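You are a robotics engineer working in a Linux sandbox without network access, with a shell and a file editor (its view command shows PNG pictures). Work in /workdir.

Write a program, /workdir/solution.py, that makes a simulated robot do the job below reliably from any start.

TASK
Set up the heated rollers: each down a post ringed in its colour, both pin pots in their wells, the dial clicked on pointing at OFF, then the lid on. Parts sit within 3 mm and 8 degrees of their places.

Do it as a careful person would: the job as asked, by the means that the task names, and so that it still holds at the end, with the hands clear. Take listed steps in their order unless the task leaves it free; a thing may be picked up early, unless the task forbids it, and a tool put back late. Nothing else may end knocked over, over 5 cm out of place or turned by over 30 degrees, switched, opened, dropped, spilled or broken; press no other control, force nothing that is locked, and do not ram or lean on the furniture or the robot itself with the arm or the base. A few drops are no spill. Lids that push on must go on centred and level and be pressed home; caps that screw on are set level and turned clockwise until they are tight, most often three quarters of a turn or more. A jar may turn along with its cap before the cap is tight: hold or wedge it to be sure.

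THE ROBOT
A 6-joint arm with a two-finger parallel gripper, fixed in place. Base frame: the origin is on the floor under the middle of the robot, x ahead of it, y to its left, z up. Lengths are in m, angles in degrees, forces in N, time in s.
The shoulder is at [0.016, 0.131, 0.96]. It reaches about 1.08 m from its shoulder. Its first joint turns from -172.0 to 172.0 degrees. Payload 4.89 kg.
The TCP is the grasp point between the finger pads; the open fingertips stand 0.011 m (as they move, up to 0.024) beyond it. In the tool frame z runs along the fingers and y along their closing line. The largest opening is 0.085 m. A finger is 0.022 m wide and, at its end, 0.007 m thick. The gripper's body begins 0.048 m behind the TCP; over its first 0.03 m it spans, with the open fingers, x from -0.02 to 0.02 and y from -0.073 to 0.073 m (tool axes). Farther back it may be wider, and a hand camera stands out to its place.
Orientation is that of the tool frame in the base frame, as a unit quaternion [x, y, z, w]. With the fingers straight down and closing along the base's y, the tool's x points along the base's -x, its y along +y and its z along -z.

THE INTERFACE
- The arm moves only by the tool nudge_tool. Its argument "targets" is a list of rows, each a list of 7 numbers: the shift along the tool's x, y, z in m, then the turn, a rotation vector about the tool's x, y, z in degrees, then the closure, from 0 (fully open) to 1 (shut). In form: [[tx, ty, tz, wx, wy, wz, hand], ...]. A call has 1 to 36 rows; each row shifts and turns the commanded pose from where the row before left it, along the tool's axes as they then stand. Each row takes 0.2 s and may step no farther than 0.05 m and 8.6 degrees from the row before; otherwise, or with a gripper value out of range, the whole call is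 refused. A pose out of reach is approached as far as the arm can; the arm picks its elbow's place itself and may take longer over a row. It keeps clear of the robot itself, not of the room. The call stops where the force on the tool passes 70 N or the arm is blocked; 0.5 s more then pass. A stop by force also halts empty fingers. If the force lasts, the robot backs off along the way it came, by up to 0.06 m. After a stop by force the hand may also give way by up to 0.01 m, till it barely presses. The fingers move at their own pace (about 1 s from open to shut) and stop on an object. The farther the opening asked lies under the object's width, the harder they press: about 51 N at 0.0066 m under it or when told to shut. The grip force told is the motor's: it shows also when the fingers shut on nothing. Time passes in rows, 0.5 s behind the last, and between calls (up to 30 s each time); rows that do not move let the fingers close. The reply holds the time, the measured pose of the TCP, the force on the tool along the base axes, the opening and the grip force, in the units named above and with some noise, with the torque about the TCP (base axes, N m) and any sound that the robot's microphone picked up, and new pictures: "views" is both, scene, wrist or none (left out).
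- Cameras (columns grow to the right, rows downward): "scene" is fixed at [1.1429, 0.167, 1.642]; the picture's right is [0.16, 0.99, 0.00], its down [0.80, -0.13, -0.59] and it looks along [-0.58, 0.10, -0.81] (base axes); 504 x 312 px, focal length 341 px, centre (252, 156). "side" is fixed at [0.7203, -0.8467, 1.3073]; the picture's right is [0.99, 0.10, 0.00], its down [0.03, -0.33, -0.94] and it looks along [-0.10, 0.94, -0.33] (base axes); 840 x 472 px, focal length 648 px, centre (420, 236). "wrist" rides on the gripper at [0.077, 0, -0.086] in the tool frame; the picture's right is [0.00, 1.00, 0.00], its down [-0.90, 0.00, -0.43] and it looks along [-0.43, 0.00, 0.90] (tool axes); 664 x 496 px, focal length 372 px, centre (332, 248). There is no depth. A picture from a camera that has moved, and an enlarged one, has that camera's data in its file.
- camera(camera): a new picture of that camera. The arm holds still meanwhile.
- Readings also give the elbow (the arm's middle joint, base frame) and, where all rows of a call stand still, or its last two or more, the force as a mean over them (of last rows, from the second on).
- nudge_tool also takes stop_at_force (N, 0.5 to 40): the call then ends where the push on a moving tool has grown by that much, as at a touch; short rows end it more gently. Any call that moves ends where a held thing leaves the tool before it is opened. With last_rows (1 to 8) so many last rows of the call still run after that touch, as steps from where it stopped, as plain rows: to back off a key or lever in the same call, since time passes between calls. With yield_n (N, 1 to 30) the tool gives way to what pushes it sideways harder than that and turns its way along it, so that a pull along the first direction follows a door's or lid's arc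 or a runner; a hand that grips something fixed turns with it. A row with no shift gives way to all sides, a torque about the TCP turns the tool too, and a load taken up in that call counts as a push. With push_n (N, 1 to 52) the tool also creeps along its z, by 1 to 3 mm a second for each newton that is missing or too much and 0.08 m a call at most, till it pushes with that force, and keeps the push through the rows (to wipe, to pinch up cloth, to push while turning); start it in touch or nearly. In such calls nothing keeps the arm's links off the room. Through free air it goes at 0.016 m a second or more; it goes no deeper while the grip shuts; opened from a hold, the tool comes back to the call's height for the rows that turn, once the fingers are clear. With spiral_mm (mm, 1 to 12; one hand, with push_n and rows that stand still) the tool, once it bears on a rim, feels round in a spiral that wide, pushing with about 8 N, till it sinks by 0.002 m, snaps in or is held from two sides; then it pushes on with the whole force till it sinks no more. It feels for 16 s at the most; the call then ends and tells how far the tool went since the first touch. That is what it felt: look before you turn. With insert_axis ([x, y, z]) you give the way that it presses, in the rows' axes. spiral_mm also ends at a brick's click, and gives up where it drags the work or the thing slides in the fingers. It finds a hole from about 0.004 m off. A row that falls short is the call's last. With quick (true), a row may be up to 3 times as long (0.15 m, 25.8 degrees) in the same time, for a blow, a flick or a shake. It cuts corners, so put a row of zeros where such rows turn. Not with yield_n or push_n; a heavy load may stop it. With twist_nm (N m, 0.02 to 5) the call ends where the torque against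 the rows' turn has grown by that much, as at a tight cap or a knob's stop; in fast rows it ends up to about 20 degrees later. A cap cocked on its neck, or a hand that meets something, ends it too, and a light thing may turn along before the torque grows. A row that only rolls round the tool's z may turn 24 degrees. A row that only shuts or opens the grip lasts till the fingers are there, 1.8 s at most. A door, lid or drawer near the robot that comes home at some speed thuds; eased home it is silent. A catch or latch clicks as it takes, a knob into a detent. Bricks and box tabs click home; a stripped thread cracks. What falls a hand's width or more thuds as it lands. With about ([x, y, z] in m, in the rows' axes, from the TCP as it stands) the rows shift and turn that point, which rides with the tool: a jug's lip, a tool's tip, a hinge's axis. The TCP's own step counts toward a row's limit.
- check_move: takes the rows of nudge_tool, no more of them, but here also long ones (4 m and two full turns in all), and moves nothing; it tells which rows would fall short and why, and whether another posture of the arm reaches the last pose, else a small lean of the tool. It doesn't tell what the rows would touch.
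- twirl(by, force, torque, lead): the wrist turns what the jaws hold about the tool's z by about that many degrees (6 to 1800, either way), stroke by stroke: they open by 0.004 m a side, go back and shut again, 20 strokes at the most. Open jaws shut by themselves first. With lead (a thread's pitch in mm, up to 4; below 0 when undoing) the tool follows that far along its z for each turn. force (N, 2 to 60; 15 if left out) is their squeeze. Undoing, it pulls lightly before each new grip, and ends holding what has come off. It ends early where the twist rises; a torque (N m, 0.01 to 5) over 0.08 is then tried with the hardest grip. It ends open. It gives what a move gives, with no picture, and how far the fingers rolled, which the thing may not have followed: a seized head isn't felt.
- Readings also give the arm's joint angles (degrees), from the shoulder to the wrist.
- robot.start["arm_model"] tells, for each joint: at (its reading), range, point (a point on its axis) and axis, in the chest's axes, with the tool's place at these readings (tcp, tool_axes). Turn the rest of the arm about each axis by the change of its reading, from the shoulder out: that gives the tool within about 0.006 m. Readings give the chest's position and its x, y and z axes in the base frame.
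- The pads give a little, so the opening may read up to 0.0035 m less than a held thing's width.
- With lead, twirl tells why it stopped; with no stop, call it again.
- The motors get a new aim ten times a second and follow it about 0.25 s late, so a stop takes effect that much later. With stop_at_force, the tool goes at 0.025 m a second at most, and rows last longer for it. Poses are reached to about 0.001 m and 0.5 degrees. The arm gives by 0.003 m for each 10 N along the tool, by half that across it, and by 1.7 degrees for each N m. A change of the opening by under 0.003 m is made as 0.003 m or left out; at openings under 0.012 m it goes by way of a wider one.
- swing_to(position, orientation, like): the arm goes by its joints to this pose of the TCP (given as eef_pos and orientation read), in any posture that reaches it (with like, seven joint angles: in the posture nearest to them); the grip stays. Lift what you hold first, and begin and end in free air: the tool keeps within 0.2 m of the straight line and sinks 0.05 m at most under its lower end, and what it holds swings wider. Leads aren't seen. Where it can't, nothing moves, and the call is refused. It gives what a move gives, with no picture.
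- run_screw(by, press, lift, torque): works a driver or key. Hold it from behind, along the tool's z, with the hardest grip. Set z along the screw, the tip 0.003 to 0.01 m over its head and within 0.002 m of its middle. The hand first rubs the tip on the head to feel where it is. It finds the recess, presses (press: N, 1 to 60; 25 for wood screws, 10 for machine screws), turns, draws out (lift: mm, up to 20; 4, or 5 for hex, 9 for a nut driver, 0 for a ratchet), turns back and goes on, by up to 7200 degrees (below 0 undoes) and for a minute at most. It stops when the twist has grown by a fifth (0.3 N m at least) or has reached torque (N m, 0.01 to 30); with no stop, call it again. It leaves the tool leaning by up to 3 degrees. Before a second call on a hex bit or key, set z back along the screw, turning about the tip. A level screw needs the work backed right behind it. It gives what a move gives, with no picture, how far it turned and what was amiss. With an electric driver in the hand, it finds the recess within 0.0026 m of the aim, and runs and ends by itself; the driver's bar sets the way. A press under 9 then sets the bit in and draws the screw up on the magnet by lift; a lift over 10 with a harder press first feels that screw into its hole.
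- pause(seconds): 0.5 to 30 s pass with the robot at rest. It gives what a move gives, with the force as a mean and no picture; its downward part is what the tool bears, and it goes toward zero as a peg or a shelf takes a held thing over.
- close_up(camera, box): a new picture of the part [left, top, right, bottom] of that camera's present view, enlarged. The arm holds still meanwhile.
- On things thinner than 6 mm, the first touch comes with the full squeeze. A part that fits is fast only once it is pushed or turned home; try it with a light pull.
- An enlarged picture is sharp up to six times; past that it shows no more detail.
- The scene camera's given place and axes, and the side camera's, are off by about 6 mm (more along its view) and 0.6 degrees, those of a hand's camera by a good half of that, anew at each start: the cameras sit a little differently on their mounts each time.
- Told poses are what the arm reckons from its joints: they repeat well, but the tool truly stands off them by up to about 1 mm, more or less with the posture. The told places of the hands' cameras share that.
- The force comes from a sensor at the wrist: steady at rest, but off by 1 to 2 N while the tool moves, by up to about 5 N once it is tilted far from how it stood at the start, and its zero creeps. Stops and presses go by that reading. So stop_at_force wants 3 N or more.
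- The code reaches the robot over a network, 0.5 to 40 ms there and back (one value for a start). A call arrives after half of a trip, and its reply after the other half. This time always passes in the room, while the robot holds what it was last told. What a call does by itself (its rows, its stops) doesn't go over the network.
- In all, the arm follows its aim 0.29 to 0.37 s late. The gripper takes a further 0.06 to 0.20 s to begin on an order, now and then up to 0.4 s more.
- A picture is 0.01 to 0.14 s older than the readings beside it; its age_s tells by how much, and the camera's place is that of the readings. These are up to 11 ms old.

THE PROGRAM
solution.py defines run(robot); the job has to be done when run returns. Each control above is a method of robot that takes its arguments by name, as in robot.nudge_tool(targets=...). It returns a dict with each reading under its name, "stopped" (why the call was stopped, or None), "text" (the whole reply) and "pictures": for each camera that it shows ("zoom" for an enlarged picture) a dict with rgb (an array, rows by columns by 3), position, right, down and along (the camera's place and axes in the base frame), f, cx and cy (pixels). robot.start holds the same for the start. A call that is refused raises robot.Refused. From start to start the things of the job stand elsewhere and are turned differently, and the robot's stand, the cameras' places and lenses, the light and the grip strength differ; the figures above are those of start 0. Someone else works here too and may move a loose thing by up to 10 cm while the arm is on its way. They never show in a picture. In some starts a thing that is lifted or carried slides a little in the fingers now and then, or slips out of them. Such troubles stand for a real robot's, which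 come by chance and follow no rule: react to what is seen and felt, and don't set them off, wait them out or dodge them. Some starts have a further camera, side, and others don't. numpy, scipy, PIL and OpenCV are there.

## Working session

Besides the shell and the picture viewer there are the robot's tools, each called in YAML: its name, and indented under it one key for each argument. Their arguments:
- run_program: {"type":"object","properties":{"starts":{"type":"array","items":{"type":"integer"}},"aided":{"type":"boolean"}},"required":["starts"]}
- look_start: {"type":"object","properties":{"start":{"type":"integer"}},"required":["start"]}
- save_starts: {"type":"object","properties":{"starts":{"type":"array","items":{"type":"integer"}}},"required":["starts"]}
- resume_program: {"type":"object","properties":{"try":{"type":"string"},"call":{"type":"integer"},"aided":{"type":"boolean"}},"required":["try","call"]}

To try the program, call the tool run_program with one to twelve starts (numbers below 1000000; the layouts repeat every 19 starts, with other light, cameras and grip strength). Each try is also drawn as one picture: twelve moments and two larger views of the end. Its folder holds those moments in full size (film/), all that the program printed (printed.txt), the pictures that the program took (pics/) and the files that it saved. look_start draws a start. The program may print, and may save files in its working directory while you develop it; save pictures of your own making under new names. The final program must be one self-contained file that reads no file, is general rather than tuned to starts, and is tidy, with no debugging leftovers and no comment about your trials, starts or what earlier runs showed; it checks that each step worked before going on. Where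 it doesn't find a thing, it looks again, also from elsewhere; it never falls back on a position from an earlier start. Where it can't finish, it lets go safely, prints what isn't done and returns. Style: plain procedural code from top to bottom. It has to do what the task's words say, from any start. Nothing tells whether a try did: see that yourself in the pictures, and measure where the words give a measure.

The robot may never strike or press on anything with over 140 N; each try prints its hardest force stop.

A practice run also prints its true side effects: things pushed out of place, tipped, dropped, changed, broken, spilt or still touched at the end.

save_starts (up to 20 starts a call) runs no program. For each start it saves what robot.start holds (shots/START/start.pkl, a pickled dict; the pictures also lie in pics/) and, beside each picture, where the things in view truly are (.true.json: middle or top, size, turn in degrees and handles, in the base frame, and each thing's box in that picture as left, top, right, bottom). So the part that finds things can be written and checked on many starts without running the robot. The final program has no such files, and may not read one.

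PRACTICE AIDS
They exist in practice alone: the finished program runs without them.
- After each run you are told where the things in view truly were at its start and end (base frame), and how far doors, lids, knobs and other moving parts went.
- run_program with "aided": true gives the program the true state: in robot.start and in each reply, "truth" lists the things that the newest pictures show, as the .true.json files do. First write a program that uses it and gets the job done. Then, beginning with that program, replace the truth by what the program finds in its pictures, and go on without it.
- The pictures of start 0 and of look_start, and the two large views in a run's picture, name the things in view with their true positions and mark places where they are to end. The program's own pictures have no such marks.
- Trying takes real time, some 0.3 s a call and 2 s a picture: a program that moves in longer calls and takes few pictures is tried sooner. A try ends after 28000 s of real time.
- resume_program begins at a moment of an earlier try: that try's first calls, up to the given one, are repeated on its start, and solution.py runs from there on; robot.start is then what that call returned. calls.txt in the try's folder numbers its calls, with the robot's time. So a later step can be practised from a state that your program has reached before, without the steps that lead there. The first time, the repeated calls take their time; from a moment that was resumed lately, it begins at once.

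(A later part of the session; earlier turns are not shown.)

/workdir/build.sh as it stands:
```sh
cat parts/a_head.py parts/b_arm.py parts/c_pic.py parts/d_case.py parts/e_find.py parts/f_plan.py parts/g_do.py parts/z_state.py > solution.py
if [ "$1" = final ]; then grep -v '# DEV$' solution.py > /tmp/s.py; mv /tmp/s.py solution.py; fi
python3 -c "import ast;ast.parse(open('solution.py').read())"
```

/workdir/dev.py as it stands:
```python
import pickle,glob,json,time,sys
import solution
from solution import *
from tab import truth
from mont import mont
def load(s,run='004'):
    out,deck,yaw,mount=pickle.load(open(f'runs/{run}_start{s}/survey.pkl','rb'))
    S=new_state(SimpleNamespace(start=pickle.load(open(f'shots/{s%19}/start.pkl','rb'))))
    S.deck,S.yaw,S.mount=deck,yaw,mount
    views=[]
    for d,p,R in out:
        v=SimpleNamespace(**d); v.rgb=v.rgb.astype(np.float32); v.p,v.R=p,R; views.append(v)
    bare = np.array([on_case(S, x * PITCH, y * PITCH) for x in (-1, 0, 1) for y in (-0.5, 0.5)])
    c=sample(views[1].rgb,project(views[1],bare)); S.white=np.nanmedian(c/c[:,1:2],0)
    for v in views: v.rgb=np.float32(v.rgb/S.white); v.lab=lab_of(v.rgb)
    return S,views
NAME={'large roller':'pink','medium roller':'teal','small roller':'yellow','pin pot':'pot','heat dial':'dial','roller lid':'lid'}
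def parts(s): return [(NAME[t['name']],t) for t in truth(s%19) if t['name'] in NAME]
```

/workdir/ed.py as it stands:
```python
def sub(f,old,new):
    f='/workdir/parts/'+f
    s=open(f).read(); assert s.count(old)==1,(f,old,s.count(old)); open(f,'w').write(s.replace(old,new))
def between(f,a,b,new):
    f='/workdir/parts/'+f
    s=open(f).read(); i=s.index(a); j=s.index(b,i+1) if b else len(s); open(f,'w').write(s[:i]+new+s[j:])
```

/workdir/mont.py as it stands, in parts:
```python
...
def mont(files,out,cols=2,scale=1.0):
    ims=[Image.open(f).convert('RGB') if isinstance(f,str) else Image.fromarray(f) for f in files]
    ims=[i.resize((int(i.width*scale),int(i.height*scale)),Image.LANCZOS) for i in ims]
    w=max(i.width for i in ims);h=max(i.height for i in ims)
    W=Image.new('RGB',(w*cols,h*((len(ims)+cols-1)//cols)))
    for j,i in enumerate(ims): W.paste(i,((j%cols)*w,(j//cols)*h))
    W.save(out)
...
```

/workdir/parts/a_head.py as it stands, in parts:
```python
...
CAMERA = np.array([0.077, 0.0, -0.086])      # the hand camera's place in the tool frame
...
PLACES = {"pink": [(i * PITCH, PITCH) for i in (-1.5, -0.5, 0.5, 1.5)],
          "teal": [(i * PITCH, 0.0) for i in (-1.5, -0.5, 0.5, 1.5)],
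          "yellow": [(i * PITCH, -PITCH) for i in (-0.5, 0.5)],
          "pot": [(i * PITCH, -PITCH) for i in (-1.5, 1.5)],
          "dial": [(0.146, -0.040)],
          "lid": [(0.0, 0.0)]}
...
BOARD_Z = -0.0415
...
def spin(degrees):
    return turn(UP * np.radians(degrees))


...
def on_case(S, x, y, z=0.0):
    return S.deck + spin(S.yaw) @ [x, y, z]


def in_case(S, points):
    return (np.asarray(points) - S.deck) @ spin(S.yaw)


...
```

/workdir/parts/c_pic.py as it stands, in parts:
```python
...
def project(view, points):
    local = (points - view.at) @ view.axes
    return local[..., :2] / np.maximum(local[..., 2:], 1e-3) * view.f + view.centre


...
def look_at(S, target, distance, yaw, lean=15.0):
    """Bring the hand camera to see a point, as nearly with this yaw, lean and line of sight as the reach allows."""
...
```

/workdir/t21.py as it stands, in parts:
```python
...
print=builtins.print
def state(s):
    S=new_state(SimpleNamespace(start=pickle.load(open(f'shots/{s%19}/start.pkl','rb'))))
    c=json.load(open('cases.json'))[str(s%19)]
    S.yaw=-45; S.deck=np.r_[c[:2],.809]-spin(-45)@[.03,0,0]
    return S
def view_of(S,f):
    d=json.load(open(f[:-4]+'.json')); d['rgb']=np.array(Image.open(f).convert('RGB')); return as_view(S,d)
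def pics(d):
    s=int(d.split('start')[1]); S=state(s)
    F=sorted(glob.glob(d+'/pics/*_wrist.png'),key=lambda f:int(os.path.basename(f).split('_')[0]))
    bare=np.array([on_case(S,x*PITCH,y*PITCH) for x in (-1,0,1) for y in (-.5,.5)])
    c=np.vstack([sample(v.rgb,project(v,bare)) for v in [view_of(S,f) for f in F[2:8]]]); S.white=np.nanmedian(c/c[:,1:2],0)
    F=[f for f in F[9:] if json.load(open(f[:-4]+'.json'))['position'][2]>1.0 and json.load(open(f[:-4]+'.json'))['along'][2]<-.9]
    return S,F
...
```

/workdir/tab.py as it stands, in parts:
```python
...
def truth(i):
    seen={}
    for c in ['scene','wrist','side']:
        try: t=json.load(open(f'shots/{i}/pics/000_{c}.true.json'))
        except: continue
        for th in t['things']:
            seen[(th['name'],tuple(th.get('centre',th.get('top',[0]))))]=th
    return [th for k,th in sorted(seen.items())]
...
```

```bash
cd /workdir; awk '/^dial/{f=1} f' runs/015_start21/log.txt | cut -c1-150 | grep -v "sits .* None \[0\.[6-9]\|doubts" | head -16; echo ...; echo == 35; grep -v "sits .* None \[0\.[6-9]\|doubts\|search\|  hand \[\|  case\|  above\|  grip\|  down -" runs/015_start35/log.txt | cut -c1-170 | awk '/INDUCED/{f=1} f' | head -90
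```

```text
dial [0.576 0.131 0.778] 804
  inspect dial [0.95 1.  ] [0.5757 0.1308 0.7781] 0.0 -5.1
  above [0.98 1.  ] [1. 1.] [0.5756 0.1308 0.7774] -5.2
  grip 0.03 29.5 [-0.7, -0.6, 0.7]
  hand [0.81 1.  ] [-0.2  0.  10.4] [-0.   0.  -0.2] 0.03
  INDUCED DROP 9 12 [ 0.146 -0.041  0.083]
  STOPPED None [0.486 0.266 0.893] None
  TAKE STOCK
  case [0.3 1.  1.  1.  1.  0.6 0.8 0.6 0.7 0.5 1. ] [0.2 0.1 0. ] 0.07
  sits teal None [0.58 1.  ] [-0.   0.5 -0.2] [0.  0.  0.1]
  review 12 []
  sits pink None [0.51 1.  ] [ 0.1 -0.1 -0.7] [ 0.   0.  -0.4]
  sits teal None [0.52 0.77] [-0.2  0.2 -0.3] [0. 0. 0.]
  review 12 []
  search 0.3 0.02 []
  search -0.28 0.02 ['lid']
...
== 35
  INDUCED DROP 5 17 [ 0.218 -0.002  0.145]
  STOPPED None [0.707 0.243 0.954] None
  TAKE STOCK
  review 4 []
  sits pink None [0.56 1.  ] [-0.   0.1 -0.3] [ 0.   0.  -0.3]
  sits teal None [0.45 1.  ] [ 0.   0.5 -0.1] [ 0.   0.  -0.8]
  sits teal 90 [1. 1.] [-0.4  0.2  0. ] [ 0.   0.  -0.1]
  review 4 []
yellow [0.804 0.078 0.796] 470
  inspect yellow [1. 1.] [0.8047 0.0773 0.8002] 0.0 9.6
teal [0.767 0.278 0.798] 502
  inspect teal [1. 1.] [0.7677 0.279  0.8001] 0.0 -60.1
pink [0.833 0.141 0.798] 533
  inspect pink [1. 1.] [0.8322 0.1416 0.8   ] 0.0 61.6
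  down 0.1 True [0.3, 1.1, 0.1] None
teal [0.824 0.25  0.798] 564
  inspect teal [1. 1.] [0.8238 0.2494 0.7999] 0.0 54.2
  review 8 []
  sits teal None [0.41 0.98] [-0.1  0.4 -0.2] [ 0.   0.  -0.2]
  sits teal 90 [1. 1.] [-0.3  0.3  0.3] [ 0.   0.  -0.1]
  review 8 []
  review 8 []
  sits teal None [0.45 1.  ] [0.  0.5 0.2] [ 0.   0.  -1.1]
  sits teal 90 [1. 1.] [-0.4  0.3  0.2] [ 0.   0.  -0.1]
  review 8 []
pot [0.381 0.468 0.79 ] 898
  inspect pot [1.] [0.3805 0.4678 0.7907] 0.0 0.0
pot [0.76  0.032 0.793] 928
  inspect pot [0.89] [0.7601 0.0311 0.7908] 0.0 0.0
  FAKE SHIFT
  INDUCED DROP 8 15 [ 0.176 -0.102  0.131]
  STOPPED None [0.686 0.182 0.94 ] thud
  TAKE STOCK
calib 8 [0.5  0.85 0.83 0.88 0.68 0.8  0.78 0.69 0.71 0.96 0.59] [0. 0. 0.] [0. 0. 0.] [0.554  0.3979 0.8096] -45.18
  review 9 []
  sits teal None [0.48 1.  ] [-0.2  0.5  0.3] [ 0.   0.  -1.2]
  sits teal 90 [1. 1.] [-0.4  0.2  0.5] [ 0.   0.  -0.1]
  review 9 []
pot [0.743 0.14  0.784] 1085
  inspect pot [0.99] [0.7435 0.1403 0.7838] 89.3 -73.4
  rescue True 0.03 0.014 [-0.42 -0.47 -0.77] [-0.52 -0.58  0.63] [ 0.235 -0.002  0.004]
  still [1.]
  down 0.2 True [1.7, -2.0, 0.7] None
pot [0.718 0.23  0.791] 1136
  inspect pot [1.] [0.718  0.2307 0.7909] 0.0 0.0
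dial [0.685 0.108 0.778] 1167
  inspect dial [1. 1.] [0.6845 0.1085 0.7775] 0.0 -131.6
  INDUCED DROP 20 30 [ 0.187 -0.06   0.083]
  STOPPED None [0.643 0.223 0.893] None
  TAKE STOCK
  review 10 []
  sits teal None [0.39 1.  ] [-0.1  0.3  0. ] [ 0.   0.  -0.5]
  sits teal 90 [1. 1.] [-0.3  0.4  0.3] [ 0.   0.  -0.1]
  review 10 []
  review 10 []
  sits pink None [0.52 1.  ] [-0.2 -0.  -0.2] [ 0.   0.  -0.2]
  sits teal None [0.53 1.  ] [-0.1  0.4 -0.1] [ 0.   0.  -1.2]
  review 10 []
  sits teal None [0.59 0.94] [-0.1  0.6  0.3] [ 0.   0.  -0.2]
  review 10 []
  sits pink None [0.53 1.  ] [-0.1  0.  -0.3] [ 0.   0.  -0.2]
  sits teal None [0.39 1.  ] [ 0.   0.4 -0.2] [ 0.  0. -1.]
  sits teal 90 [1. 1.] [-0.5  0.4  0.4] [ 0.   0.  -0.1]
  review 10 []
Not in place: 2 x pink, 1 x dial, 1 x lid
```

```bash
cd /workdir && grep -n "search\|INDUCED" runs/015_start35/log.txt | cut -c1-150 | head -24; cat > t32.py <<'E'
from t21 import *
import sys
d=sys.argv[1]; lo,hi=int(sys.argv[2]),int(sys.argv[3])
S,F=pics(d)
F=[f for f in F if lo<=int(os.path.basename(f).split('_')[0])<=hi]
print([os.path.basename(f) for f in F])
E
python3 t32.py runs/015_start35 150 330; cat mont.py; sed -n 170,215p runs/015_start35/calls.txt | cut -c1-60 | grep camera
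```

```text
2:  search 0.3 0.02 ['pink', 'pink', 'pink', 'teal', 'teal', 'yellow', 'dial']
3:  search -0.28 0.02 ['pink', 'pink', 'pink', 'teal', 'teal', 'yellow', 'dial', 'pink', 'teal', 'teal', 'yellow', 'pot', 'lid']
4:  search 0.36 0.14 ['yellow', 'pink', 'teal', 'teal', 'yellow', 'pot', 'lid', 'pink', 'pink', 'pink', 'teal', 'teal', 'dial']
5:  search -0.42 0.06 ['yellow', 'pot', 'lid', 'pink', 'pink', 'pink', 'teal', 'teal', 'dial', 'pink', 'teal', 'teal', 'yellow']
6:  search 0.5 0.0 ['pot', 'lid', 'pink', 'teal', 'dial', 'pink', 'teal', 'teal', 'yellow', 'pink', 'pink', 'teal', 'yellow']
7:  search -0.2 0.0 ['lid', 'pink', 'teal', 'dial', 'pink', 'pink', 'teal', 'yellow', 'pink', 'teal', 'teal', 'yellow', 'pot']
8:  search 0.0 0.16 ['lid', 'pink', 'teal', 'dial', 'pink', 'pink', 'teal', 'yellow', 'teal', 'yellow', 'pot', 'pink', 'teal']
9:  search -0.25 0.2 ['pink', 'teal', 'dial', 'pink', 'pink', 'teal', 'yellow', 'teal', 'yellow', 'pot', 'pink', 'teal', 'lid']
10:  search 0.2 0.0 ['pink', 'yellow', 'teal', 'yellow', 'pot', 'pink', 'teal', 'lid', 'pink', 'pink', 'teal', 'teal', 'dial']
11:  search 0.2 0.25 ['pink', 'yellow', 'teal', 'yellow', 'pot', 'pink', 'teal', 'lid', 'pink', 'pink', 'dial', 'teal', 'teal']
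12:  search -0.55 0.0 ['pink', 'yellow', 'teal', 'yellow', 'pot', 'pink', 'teal', 'lid', 'pink', 'pink', 'dial', 'teal', 'teal']
13:  search 0.0 -0.1 ['pink', 'yellow', 'teal', 'yellow', 'lid', 'pink', 'dial', 'teal', 'teal', 'pink', 'pink', 'teal', 'pot']
14:  search 0.0 0.15 ['pink', 'yellow', 'teal', 'yellow', 'lid', 'pink', 'dial', 'teal', 'pink', 'pink', 'teal', 'teal', 'pot']
15:  search -0.3 0.35 ['pink', 'yellow', 'teal', 'yellow', 'lid', 'pink', 'dial', 'teal', 'pink', 'pink', 'teal', 'teal', 'pot']
16:  search 0.05 0.38 ['pink', 'yellow', 'teal', 'yellow', 'lid', 'pink', 'dial', 'teal', 'pink', 'pink', 'teal', 'teal', 'pot']
17:  search 0.45 0.35 ['pink', 'yellow', 'teal', 'yellow', 'lid', 'pink', 'dial', 'teal', 'pink', 'pink', 'teal', 'teal', 'pot']
74:  search 0.3 0.02 ['pink', 'pink', 'pink', 'teal', 'teal', 'yellow', 'pot', 'dial']
75:  search -0.28 0.02 ['pink', 'pink', 'pink', 'teal', 'teal', 'yellow', 'pot', 'dial', 'pot', 'lid']
81:  INDUCED DROP 5 17 [ 0.218 -0.002  0.145]
94:  search 0.3 0.02 ['pink', 'teal', 'teal', 'yellow', 'pot', 'dial']
95:  search -0.28 0.02 ['pink', 'teal', 'teal', 'yellow', 'pot', 'dial', 'pot', 'lid']
96:  search 0.36 0.14 ['yellow', 'pot', 'pot', 'lid', 'pink', 'teal', 'teal', 'dial']
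97:  search -0.42 0.06 ['yellow', 'pot', 'pot', 'pink', 'teal', 'teal', 'dial', 'lid']
98:  search 0.5 0.0 ['pot', 'pot', 'teal', 'dial', 'lid', 'pink', 'teal', 'yellow']
['168_wrist.png', '181_wrist.png', '195_wrist.png', '197_wrist.png', '200_wrist.png', '204_wrist.png', '206_wrist.png', '208_wrist.png', '210_wrist.png', '213_wrist.png', '215_wrist.png', '219_wrist.png', '221_wrist.png', '223_wrist.png', '230_wrist.png', '232_wrist.png', '235_wrist.png', '251_wrist.png', '253_wrist.png', '256_wrist.png', '262_wrist.png', '265_wrist.png', '267_wrist.png', '269_wrist.png', '271_wrist.png', '274_wrist.png', '276_wrist.png', '278_wrist.png', '280_wrist.png', '282_wrist.png', '285_wrist.png', '287_wrist.png', '289_wrist.png', '291_wrist.png', '296_wrist.png', '298_wrist.png', '311_wrist.png', '321_wrist.png']
import sys
from PIL import Image
def mont(files,out,cols=2,scale=1.0):
    ims=[Image.open(f).convert('RGB') if isinstance(f,str) else Image.fromarray(f) for f in files]
    ims=[i.resize((int(i.width*scale),int(i.height*scale)),Image.LANCZOS) for i in ims]
    w=max(i.width for i in ims);h=max(i.height for i in ims)
    W=Image.new('RGB',(w*cols,h*((len(ims)+cols-1)//cols)))
    for j,i in enumerate(ims): W.paste(i,((j%cols)*w,(j//cols)*h))
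    W.save(out)
if __name__=='__main__':
    mont(sys.argv[4:],sys.argv[1],int(sys.argv[2]),float(sys.argv[3]))
171 300.6 s camera
173 302.9 s camera
175 306.3 s camera
177 308.6 s camera
179 313.5 s camera
181 315.8 s camera
183 318.0 s camera
187 325.0 s camera
189 326.1 s camera
191 331.5 s camera
197 339.8 s camera
199 345.2 s camera
201 350.5 s camera
```

```bash
cd /workdir && P=runs/015_start35/pics; python3 mont.py /tmp/m.png 2 0.9 $P/168_wrist.png $P/195_wrist.png $P/200_wrist.png $P/206_wrist.png; ls $P | grep wrist.png | sed -n 9,14p
```

```text
020_wrist.png
023_wrist.png
026_wrist.png
029_wrist.png
032_wrist.png
035_wrist.png
```

View /tmp/m.png

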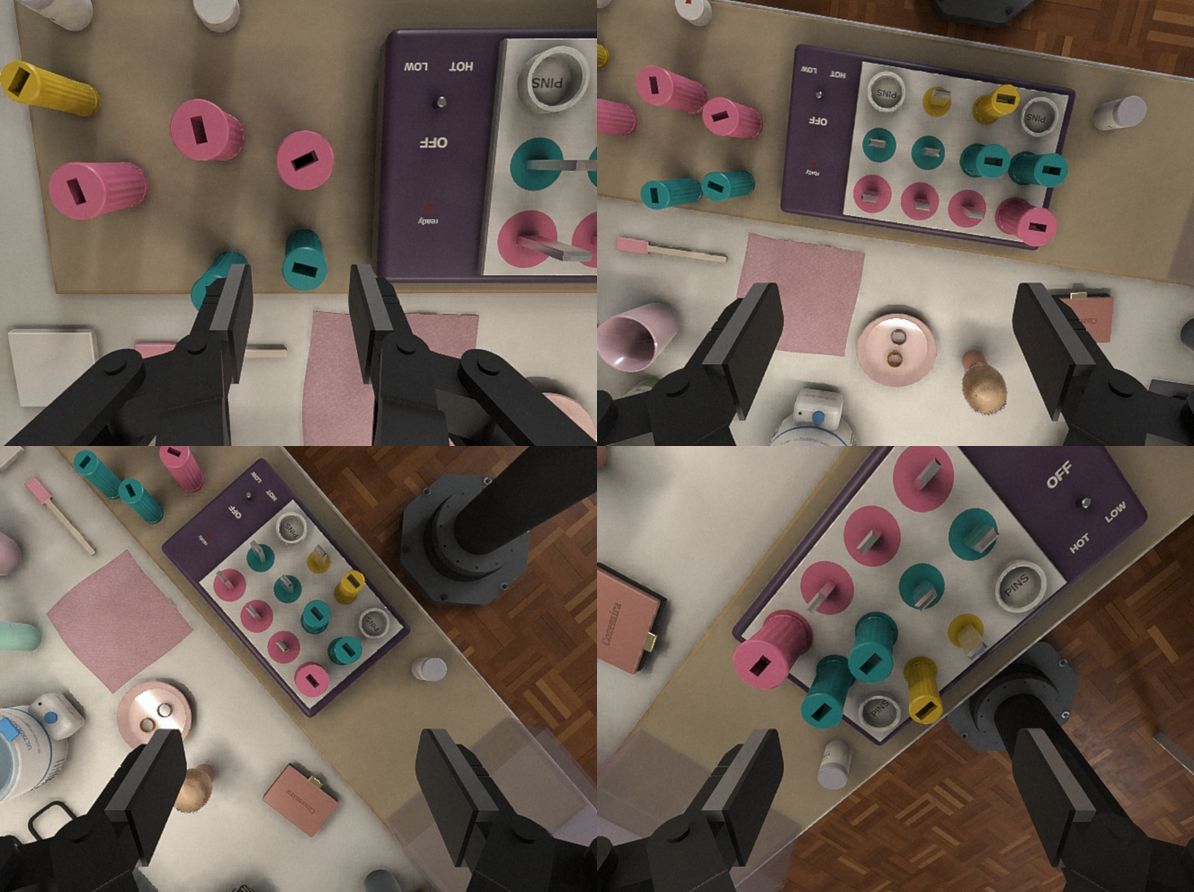

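```bash
cd /workdir && P=runs/015_start35/pics; python3 mont.py /tmp/m.png 2 0.9 $P/210_wrist.png $P/215_wrist.png $P/221_wrist.png $P/023_wrist.png; sed -n 75,112p runs/015_start35/log.txt | cut -c1-150; sed -n 184,216p runs/015_start35/calls.txt | cut -c1-80 | tr '\n' ';'
```

```text
  search -0.28 0.02 ['pink', 'pink', 'pink', 'teal', 'teal', 'yellow', 'pot', 'dial', 'pot', 'lid']
pink [0.75  0.172 0.799] 345
  inspect pink [1.   0.95] [0.7499 0.1715 0.8001] 0.0 55.8
  above [0.96 0.98] [1. 1.] [0.7499 0.1714 0.7996] 55.8
  grip 0.0355 30.0 [0.7, 0.3, -0.8]
  hand [0.7  0.98] [ 0.4 -0.7 -1.5] [-0.1 -0.1 -0.1] 0.0355
  INDUCED DROP 5 17 [ 0.218 -0.002  0.145]
  STOPPED None [0.707 0.243 0.954] None
  TAKE STOCK
  case [0.9 1.  1.  1.  1.  1.  1.  1.  0.7 0.8 1. ] [ 0. -0.  0.] 0.02
  review doubts pink (-0.078, 0.052) False
  sits pink None [0.7 1. ] [-0.3  0.1  0.1] [ 0.   0.  -0.2]
  review 4 []
  review doubts pink (-0.078, 0.052) False
  sits pink None [0.56 1.  ] [-0.   0.1 -0.3] [ 0.   0.  -0.3]
  review doubts teal (-0.078, 0.0) False
  sits teal None [0.45 1.  ] [ 0.   0.5 -0.1] [ 0.   0.  -0.8]
  sits teal 90 [1. 1.] [-0.4  0.2  0. ] [ 0.   0.  -0.1]
  review 4 []
  search 0.3 0.02 ['pink', 'teal', 'teal', 'yellow', 'pot', 'dial']
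  search -0.28 0.02 ['pink', 'teal', 'teal', 'yellow', 'pot', 'dial', 'pot', 'lid']
  search 0.36 0.14 ['yellow', 'pot', 'pot', 'lid', 'pink', 'teal', 'teal', 'dial']
  search -0.42 0.06 ['yellow', 'pot', 'pot', 'pink', 'teal', 'teal', 'dial', 'lid']
  search 0.5 0.0 ['pot', 'pot', 'teal', 'dial', 'lid', 'pink', 'teal', 'yellow']
  search -0.2 0.0 ['pot', 'teal', 'dial', 'lid', 'pink', 'teal', 'yellow', 'pot']
  search 0.0 0.16 ['pot', 'teal', 'dial', 'lid', 'pink', 'teal', 'yellow', 'pot']
  search -0.25 0.2 ['pot', 'teal', 'dial', 'lid', 'pink', 'teal', 'yellow', 'pot']
  search 0.2 0.0 ['pot', 'lid', 'pink', 'yellow', 'pot', 'teal', 'teal', 'dial']
  search 0.2 0.25 ['pot', 'lid', 'pink', 'yellow', 'pot', 'dial', 'teal', 'teal']
  search -0.55 0.0 ['pot', 'lid', 'pink', 'yellow', 'pot', 'dial', 'teal', 'teal']
  search 0.0 -0.1 ['pot', 'lid', 'pink', 'yellow', 'dial', 'teal', 'teal', 'pot']
  search 0.0 0.15 ['pot', 'lid', 'pink', 'yellow', 'dial', 'teal', 'teal', 'pot']
  search -0.3 0.35 ['pot', 'lid', 'pink', 'yellow', 'dial', 'teal', 'teal', 'pot']
  search 0.05 0.38 ['pot', 'lid', 'pink', 'yellow', 'dial', 'teal', 'teal', 'pot']
  search 0.45 0.35 ['pot', 'lid', 'pink', 'yellow', 'dial', 'teal', 'teal', 'pot']
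yellow [0.804 0.078 0.796] 470
  inspect yellow [1. 1.] [0.8047 0.0773 0.8002] 0.0 9.6
  above [0.98 0.99] [0.98 0.98] [0.8047 0.0773 0.7993] 9.7
184 319.3 s nudge_tool;185 320.2 s nudge_tool;186 325.0 s nudge_tool;187 325.0 s camera;188 326.1 s nudge_tool;189 326.1 s camera;190 331.4 s nudge_tool;191 331.5 s camera;192 332.3 s close_up;193 332.4 s close_up;194 336.2 s nudge_tool;195 336.3 s close_up;196 339.8 s nudge_tool;197 339.8 s camera;198 345.2 s nudge_tool;199 345.2 s camera;200 350.5 s nudge_tool;201 350.5 s camera;202 351.3 s close_up;203 352.7 s nudge_tool;204 355.3 s nudge_tool;205 355.3 s close_up;206 356.4 s nudge_tool;207 358.8 s nudge_tool;208 360.8 s nudge_tool;209 361.8 s nudge_tool;210 361.9 s close_up;211 363.1 s nudge_tool;212 365.5 s nudge_tool;213 366.6 s nudge_tool;214 368.0 s nudge_tool;215 369.9 s nudge_tool;216 370.0 s camera;
```

View /tmp/m.png

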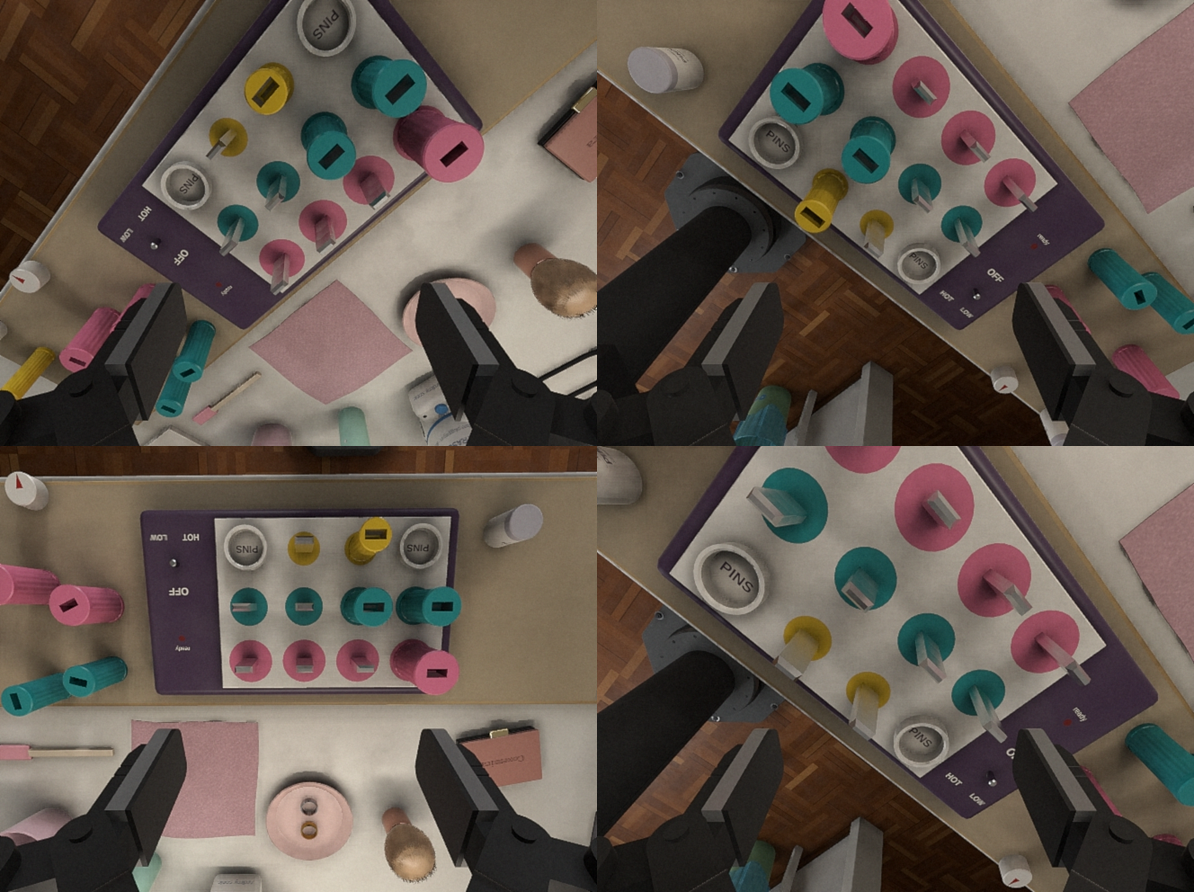

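```bash
cd /workdir && P=runs/015_start35/pics; python3 mont.py /tmp/m.png 2 0.9 $P/262_wrist.png $P/267_wrist.png $P/271_wrist.png $P/280_wrist.png
```

```text
(no output)
```

View /tmp/m.png

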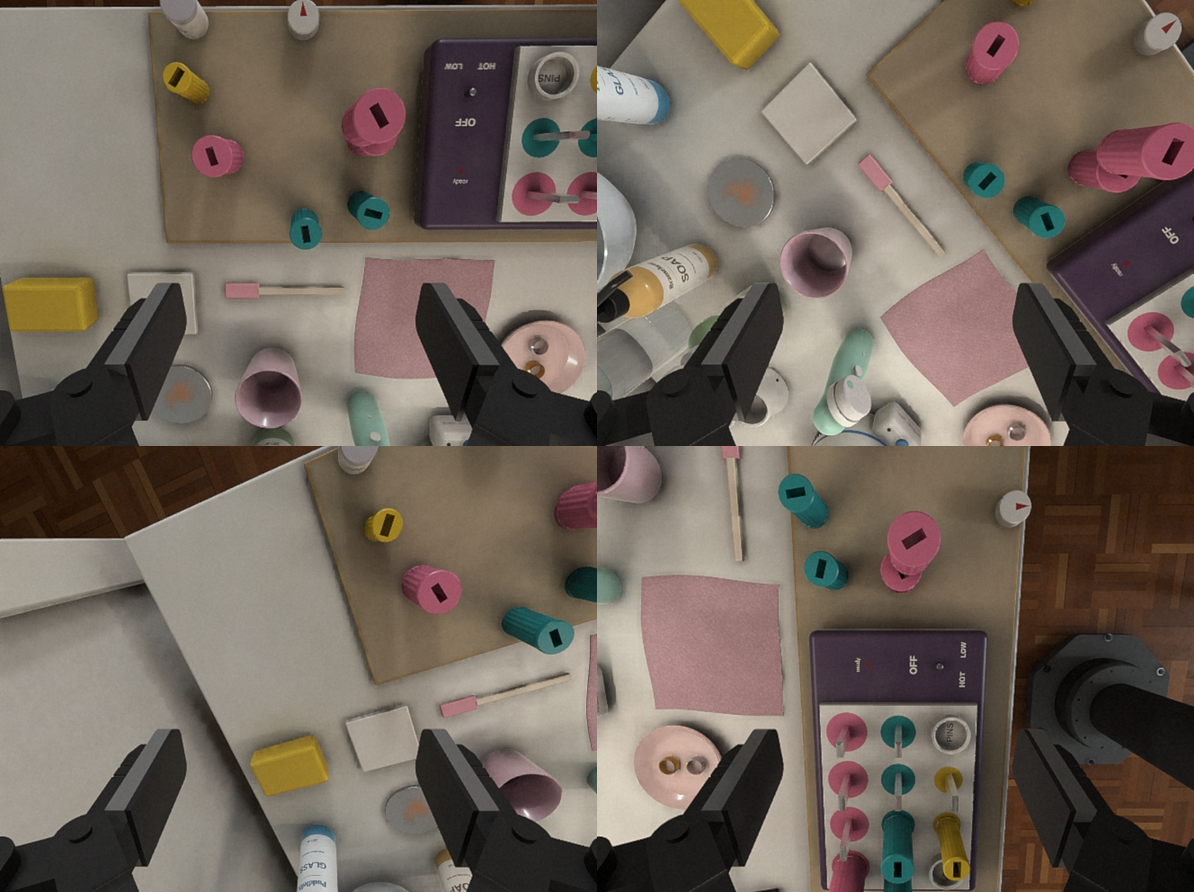

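```bash
cd /workdir; cat > t33.py <<'E'
from t21 import *
import sys
np.set_printoptions(precision=3,suppress=True,linewidth=150)
def pose_of(S,x,y,yaw,dist=.36):
    got=[]
    solution.travel=lambda S,p,R:got.append((p,R))
    look_at(S,on_case(S,x,y,BOARD_Z),dist,S.yaw+yaw)
    return got[0] if got else None
def cover(S,stations,G):
    n=np.zeros(G.shape[:2],int); first=np.zeros(G.shape[:2],int)
    w=S.robot.start['pictures']['wrist']
    for k,st in enumerate(stations):
        q=pose_of(S,*st)
        if q is None: continue
        p,R=q; v=SimpleNamespace(at=p+R@CAMERA,axes=R@S.lens,f=w['f'],centre=np.array([w['cx'],w['cy']]))
        ok=np.ones(G.shape[:2],bool)
        for z in (0,.062):
            u=project(v,S.deck+(G+[0,0,BOARD_Z+z])@spin(S.yaw).T)
            ok&=(u[...,0]>25)&(u[...,0]<639)&(u[...,1]>25)&(u[...,1]<471)&~((u[...,1]>295)&(abs(u[...,0]-332)>105))
        ok&=(abs((G-[st[0],st[1],0])@spin(S.yaw).T)[...,:2].max(2)<.28)
        n+=ok; first[(first==0)&ok]=k+1
    return n,first
if __name__=='__main__':
    for kind in PLACES:
        P=np.array([in_case(state(s),t['centre']) for s in range(19) for k,t in parts(s) if k==kind])
        print(kind,P.min(0)[:2],P.max(0)[:2])
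    print([ (t['name'],t['size'],in_case(state(1),t['centre']).round(3)) for t in truth(1) if 'board' in t['name']])
    x,y=np.meshgrid(np.arange(-.66,.7,.03),np.arange(.42,-.19,-.03)); G=np.dstack([x,y,0*x])
    stations=eval(sys.argv[1])
    for s in (14,2):
        n,first=cover(state(s),stations,G)
        print('layout',s)
        for r,r2,yy in zip(n,first,y[:,0]): print('%5.2f'%yy,''.join('.123456789'[min(v,9)] for v in r),' ',''.join('.123456789abcdefghijklmn'[v] for v in r2))
E
python3 t33.py "[(0.30, 0.02, 90), (-0.28, 0.02, 90), (0.36, 0.14, 90), (-0.42, 0.06, 90), (0.5, 0.0, 45), (-0.2, 0.0, 0),(0.0, 0.16, 90), (-0.25, 0.2, 90), (0.2, 0.0, 180), (0.2, 0.25, 135), (-0.55, 0.0, 135), (0.0, -0.1, 45),(0.0, 0.15, 270), (-0.3, 0.35, 45), (0.05, 0.38, 90), (0.45, 0.35, 135)]"
```

```text
pink [-0.188 -0.046] [0.422 0.185]
teal [-0.268 -0.047] [0.369 0.178]
yellow [-0.293 -0.112] [0.418 0.043]
pot [-0.193 -0.117] [ 0.42  -0.045]
dial [ 0.254 -0.115] [ 0.319 -0.059]
lid [-0.44  -0.018] [-0.382  0.001]
[]
layout 14
 0.42 ........12222111..121111133222222211121111....   ........88888eee..88fffff77aaaaaafggg3gggg....
 0.39 .......11222221113323211233322222111222111....   .......8888888eee7788eff7777aaaaaggg333ggg....
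 0.36 ......11122222113334321123333343311122231.....   ......88888888ee777788ff7777733aaggg3333g.....
 0.33 ......11122222233344422223334443211222233.....   ......88888888877777788777773333agg333333.....
 0.30 ....11111222233334445443333443333122223332....   ....44888888847777777777777333333g33333333....
 0.27 ...1111112223343344444433333334332233233322...   ...4444888884447777777777773333333311333333...
 0.24 11122222133333445655444433566523323332332221..   bbb44444822444476267777777311333331113333335..
 0.21 112222223344444555533433336665333223333322111.   bb4444442222444422277777771111333111113333555.
 0.18 1222222324445445655323333456554332233443211111   b444444222222442222277777111111331111113355555
 0.15 122222332344556554533233346445544223344311111.   b44444222222222222222777711111111111111155555.
 0.12 .12222332223445544653322345544545333233221111.   .b4444222222222222222277111111111111111115555.
 0.09 .1122233222244544665544444455454533333221111..   .bb44422222222222222266661111111111111115555..
 0.06 1112222322223344566665445345565453333221111...   bbb4444222222222222266666911111111111115555...
 0.03 1111222222223233554355554224544343332211111111   bbbb444422222222226666666991111111111155555555
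 0.00 1111122212223324443455544322443343322111111111   bbbbb44442222222226666666999111111111555555555
-0.03 1111112211223333333455444323323343221111111111   bbbbbb4444222222222666666991111111115555555555
-0.06 1111111211123333333454444333222232211111111111   bbbbbbb444422222222266666911111111155555555555
-0.09 1111111111123332233344443232222221.11111111111   bbbbbbbb44422222222266666c11111111.55555555555
-0.12 .1111111.111322222322111113322222.....11111111   .bbbbbbb.444222222222ccccc1111111.....55555555
-0.15 ..111111..11122222211111112332221.......111111   ..bbbbbb..446222222ccccccc9111119.......555555
-0.18 ..111111....1122221.1111112223221..........11.   ..bbbbbb....6622226.cccccc9991119..........55.
layout 2
 0.42 .........12211111233223222112222222111111.....   .........e88eeeeee87777777ffaaaaaaagggggg.....
 0.39 .........22221111234323332122323333222111.....   .........8888eeee887777777faaaa3333333ggg.....
 0.36 ........122222112223433333222223332222111.....   ........888888ee8887777777aaaaa3333333ggg.....
 0.33 .......1122222222224443333231223332222111.....   .......8888888888887777777aaaaa3333333ggg.....
 0.30 .....112233322222224544343322223332222111.....   .....44444448888888777777aaaaaa3333333ggg.....
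 0.27 .....112234433332233544443222333433321111.....   .....44444222222888877777aaaa11111113gggg.....
 0.24 1....111234433443454544443444643322421111..1..   b....44444222222666777777777711111113gggg..5..
 0.21 11...1122344445433433333335556644234322221211.   bb...4444422222266677777773331111111333333355.
 0.18 111...2223434454444223322355566432343322222111   bbb...4444222222666777777733311111113333333555
 0.15 2222122233345576544322222365555433333332332111   4444444444222222466777777733331111133333333555
 0.12 2222222222325566545432223456444443333322221111   4444444444222222466777777773331111133333335555
 0.09 2222233333334446666575446566654443333333321111   4444422222222222222222661111111111111111135555
 0.06 222223333333344676667645766666434333333332111.   444442222222222222222666111111111111111113555.
 0.03 12222333333233455555544455565543333333333211..   b4444222222222222222266611111111111111111355..
 0.00 12222333332233355553434444443322212222221111..   b4444222222222222222266661111111111111115555..
-0.03 122223333222333453334344444442222112222211111.   b44442222222222222222666611111111111111155555.
-0.06 1111122211112222333343444444222221112222111111   bbbbb22222222222222226666111111111111111555555
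-0.09 1111112111112222233233344332222221111222111111   bbbbbb2222222222222226666111111111111111555555
-0.12 111111......111111211112112211111.....11111111   bbbbbb......6666666ccccccc9999999.....55555555
-0.15 11111.......111111111111112221111......1111111   bbbbb.......6666666ccccccc9999999......5555555
-0.18 1111........1111111.1111112222111.......1111..   bbbb........6666666.cccccc9999999.......5555..
```

```bash
cd /workdir && python3 t33.py "[(0.33, -0.03, 90), (-0.28, -0.03, 90), (0.36, 0.13, 90), (-0.25, 0.14, 90), (0.42, -0.09, 135), (-0.42, 0.04, 90), (-0.2, 0.0, 0),(0.5, 0.0, 45),(0.0, 0.16, 90), (0.2, 0.0, 180), (-0.3,-0.08,135), (0.2, 0.25, 135), (-0.55, 0.0, 135), (0.0, -0.1, 45),(0.0, 0.15, 270), (-0.3, 0.35, 45), (0.05, 0.38, 90), (0.45, 0.35, 135)]" | tail -44 | grep -v "^ 0.[34]"; P=runs/015_start35/pics; ls $P | grep "wrist.png" | tail -75 | head -30 | tr '\n' ' '
```

```text
layout 14
 0.27 ....111112222333344444433333334331222233322...   ....66444444444444444449999333333i333333333...
 0.24 11122231122233445555455433555523322222332222..   ddd66644444444444444444999333333333333333333..
 0.21 112222231234555544434543335554333112323322211.   dd6666644422222244444449993333333333133333388.
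 0.18 1222222222445555444333333345553331133433221111   d666666644222222444449999993113333311133338888
 0.15 122222222344556553432233335455534123344231111.   d66666666422222244449999999111133311111338888.
 0.12 .22222232233445654432222235544555333233421111.   .66666666622222244799999991111113311111158888.
 0.09 .1222233223344664653444444455465644333433211..   .d666666662222224449977771111111111111111588..
 0.06 1112244433344555677666445445576564443433322...   ddd6622222222222222222777111111111111111155...
 0.03 1111344433335444666676554234655454443333222211   dddd622222222222222222777a11111111111111555588
 0.00 1111144433334545566775544322454454433332222211   ddddd22222222222222227777aaa111111111115555588
-0.03 1111123433334445555565444322234454333322222211   ddddd22222222222222227777aaaa11111111155555588
-0.06 1111123333334444543464444322122443333322222111   ddddd22222222222222227777aaaa11111111155555888
-0.09 1111122333334444333354443221222232233222221111   ddddd22222222222222227777eaa111111111555558888
-0.12 .111112333334443223221111123222332221122211111   .ddddd222222222222222eeeeea1111111115555588888
-0.15 ..11112212223221111111111133323332211111111111   ..ddddbbb6666777777eeeeeee11111111155555888888
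-0.18 ..11122211212211111.1111113334333211111....11.   ..dddbbbbb6b7777777.eeeeee1111111155555....88.
layout 2
 0.27 .....111122322222122434443222223322221111.....   .....666666444444ggg99999cccccc333333iiii.....
 0.24 1....111122322333343444443444532211321111..1..   d....66666644444477999999999999c33333iiii..8..
 0.21 11...1233344445433444443335555644234422221211.   dd...6444422222244444449993333111111133333388.
 0.18 111..13334434454444334322355556432344322222111   ddd..64444222222444444999933331111111333333888
 0.15 1111.13354434465544333222365555443344332432111   dddd.d4444222222444444999933331111111333333888
 0.12 2222223444435567645433223466444554344323322111   6666664444222222444444999933331111111333333888
 0.09 2222224444544457665465445455544554432233331111   6666664444222222444444777993333111113333338888
 0.06 222224555555455787767745666667545444344444211.   666662222222222222222277711111111111111111588.
 0.03 22223445555455567666664445566654444444444421..   66666222222222222222227771111111111111111158..
 0.00 12222444443344455554434444443433323333333322..   d6666222222222222222277771111111111111111155..
-0.03 122223344333444554434344444442333223333333221.   d66662222222222222222777711111111111111111558.
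-0.06 1222233333334444443343444344222332223333322111   d666622222222222222227777a11111111111111155888
-0.09 1111122122223333333233344232222232222333321111   ddddd22222222222222227777e11111111111111158888
-0.12 1111111222223333223221121133222332222233311111   dddddd222222222222222eeeee11111111111111188888
-0.15 11111.1111112221111111111122212221111112111111   ddddd.bbbbbb7777777eeeeeeeaaaa5555555555888888
-0.18 1111.11111112211111.1111112223222111111.1111..   dddd.bbbbbbb7777777.eeeeeeaaa5555555555.8888..
657_wrist.png 667_wrist.png 683_wrist.png 685_wrist.png 689_wrist.png 696_wrist.png 698_wrist.png 700_wrist.png 702_wrist.png 704_wrist.png 707_wrist.png 709_wrist.png 711_wrist.png 713_wrist.png 715_wrist.png 717_wrist.png 719_wrist.png 721_wrist.png 723_wrist.png 725_wrist.png 727_wrist.png 729_wrist.png 732_wrist.png 734_wrist.png 736_wrist.png 738_wrist.png 740_wrist.png 742_wrist.png 744_wrist.png 746_wrist.png 
```

```bash
cd /workdir && python3 - <<'E'
from ed import *
between('g_do.py','    stations = [(0.30, 0.02, 90)','    for x, y, yaw in stations','''    stations = [(0.33, -0.03, 90), (-0.28, -0.03, 90), (0.36, 0.13, 90), (-0.25, 0.14, 90), (0.42, -0.09, 135), (-0.42, 0.04, 90),
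                (-0.2, 0.0, 0), (0.5, 0.0, 45), (0.0, 0.16, 90), (0.2, 0.0, 180), (-0.3, -0.08, 135), (0.2, 0.25, 135),
                (-0.55, 0.0, 135), (0.0, -0.1, 45), (0.0, 0.15, 270), (-0.3, 0.35, 45), (0.05, 0.38, 90), (0.45, 0.35, 135)]
''')
E
bash build.sh; cat > t34.py <<'E'
from t21 import *
out=[]
for d,p,lo in (('runs/015_start35',[0.641, 0.206, 0.783],690),('runs/015_start21',[0.676, 0.391, 0.776],560)):
    S,F=pics(d); n=0
    for f in F:
        if int(os.path.basename(f).split('_')[0])<lo: continue
        v=view_of(S,f); u=project(v,np.array(p)).astype(int)
        if 40<u[0]<620 and 40<u[1]<450 and not (u[1]>300 and abs(u[0]-332)>100) and n<12:
            out.append(np.uint8(np.clip(v.rgb[u[1]-40:u[1]+40,u[0]-40:u[0]+40]*1.3,0,255))); n+=1
    print(n)
mont(out,'/tmp/m.png',6,2.4)
E
python3 t34.py
```

```text
12
12
```

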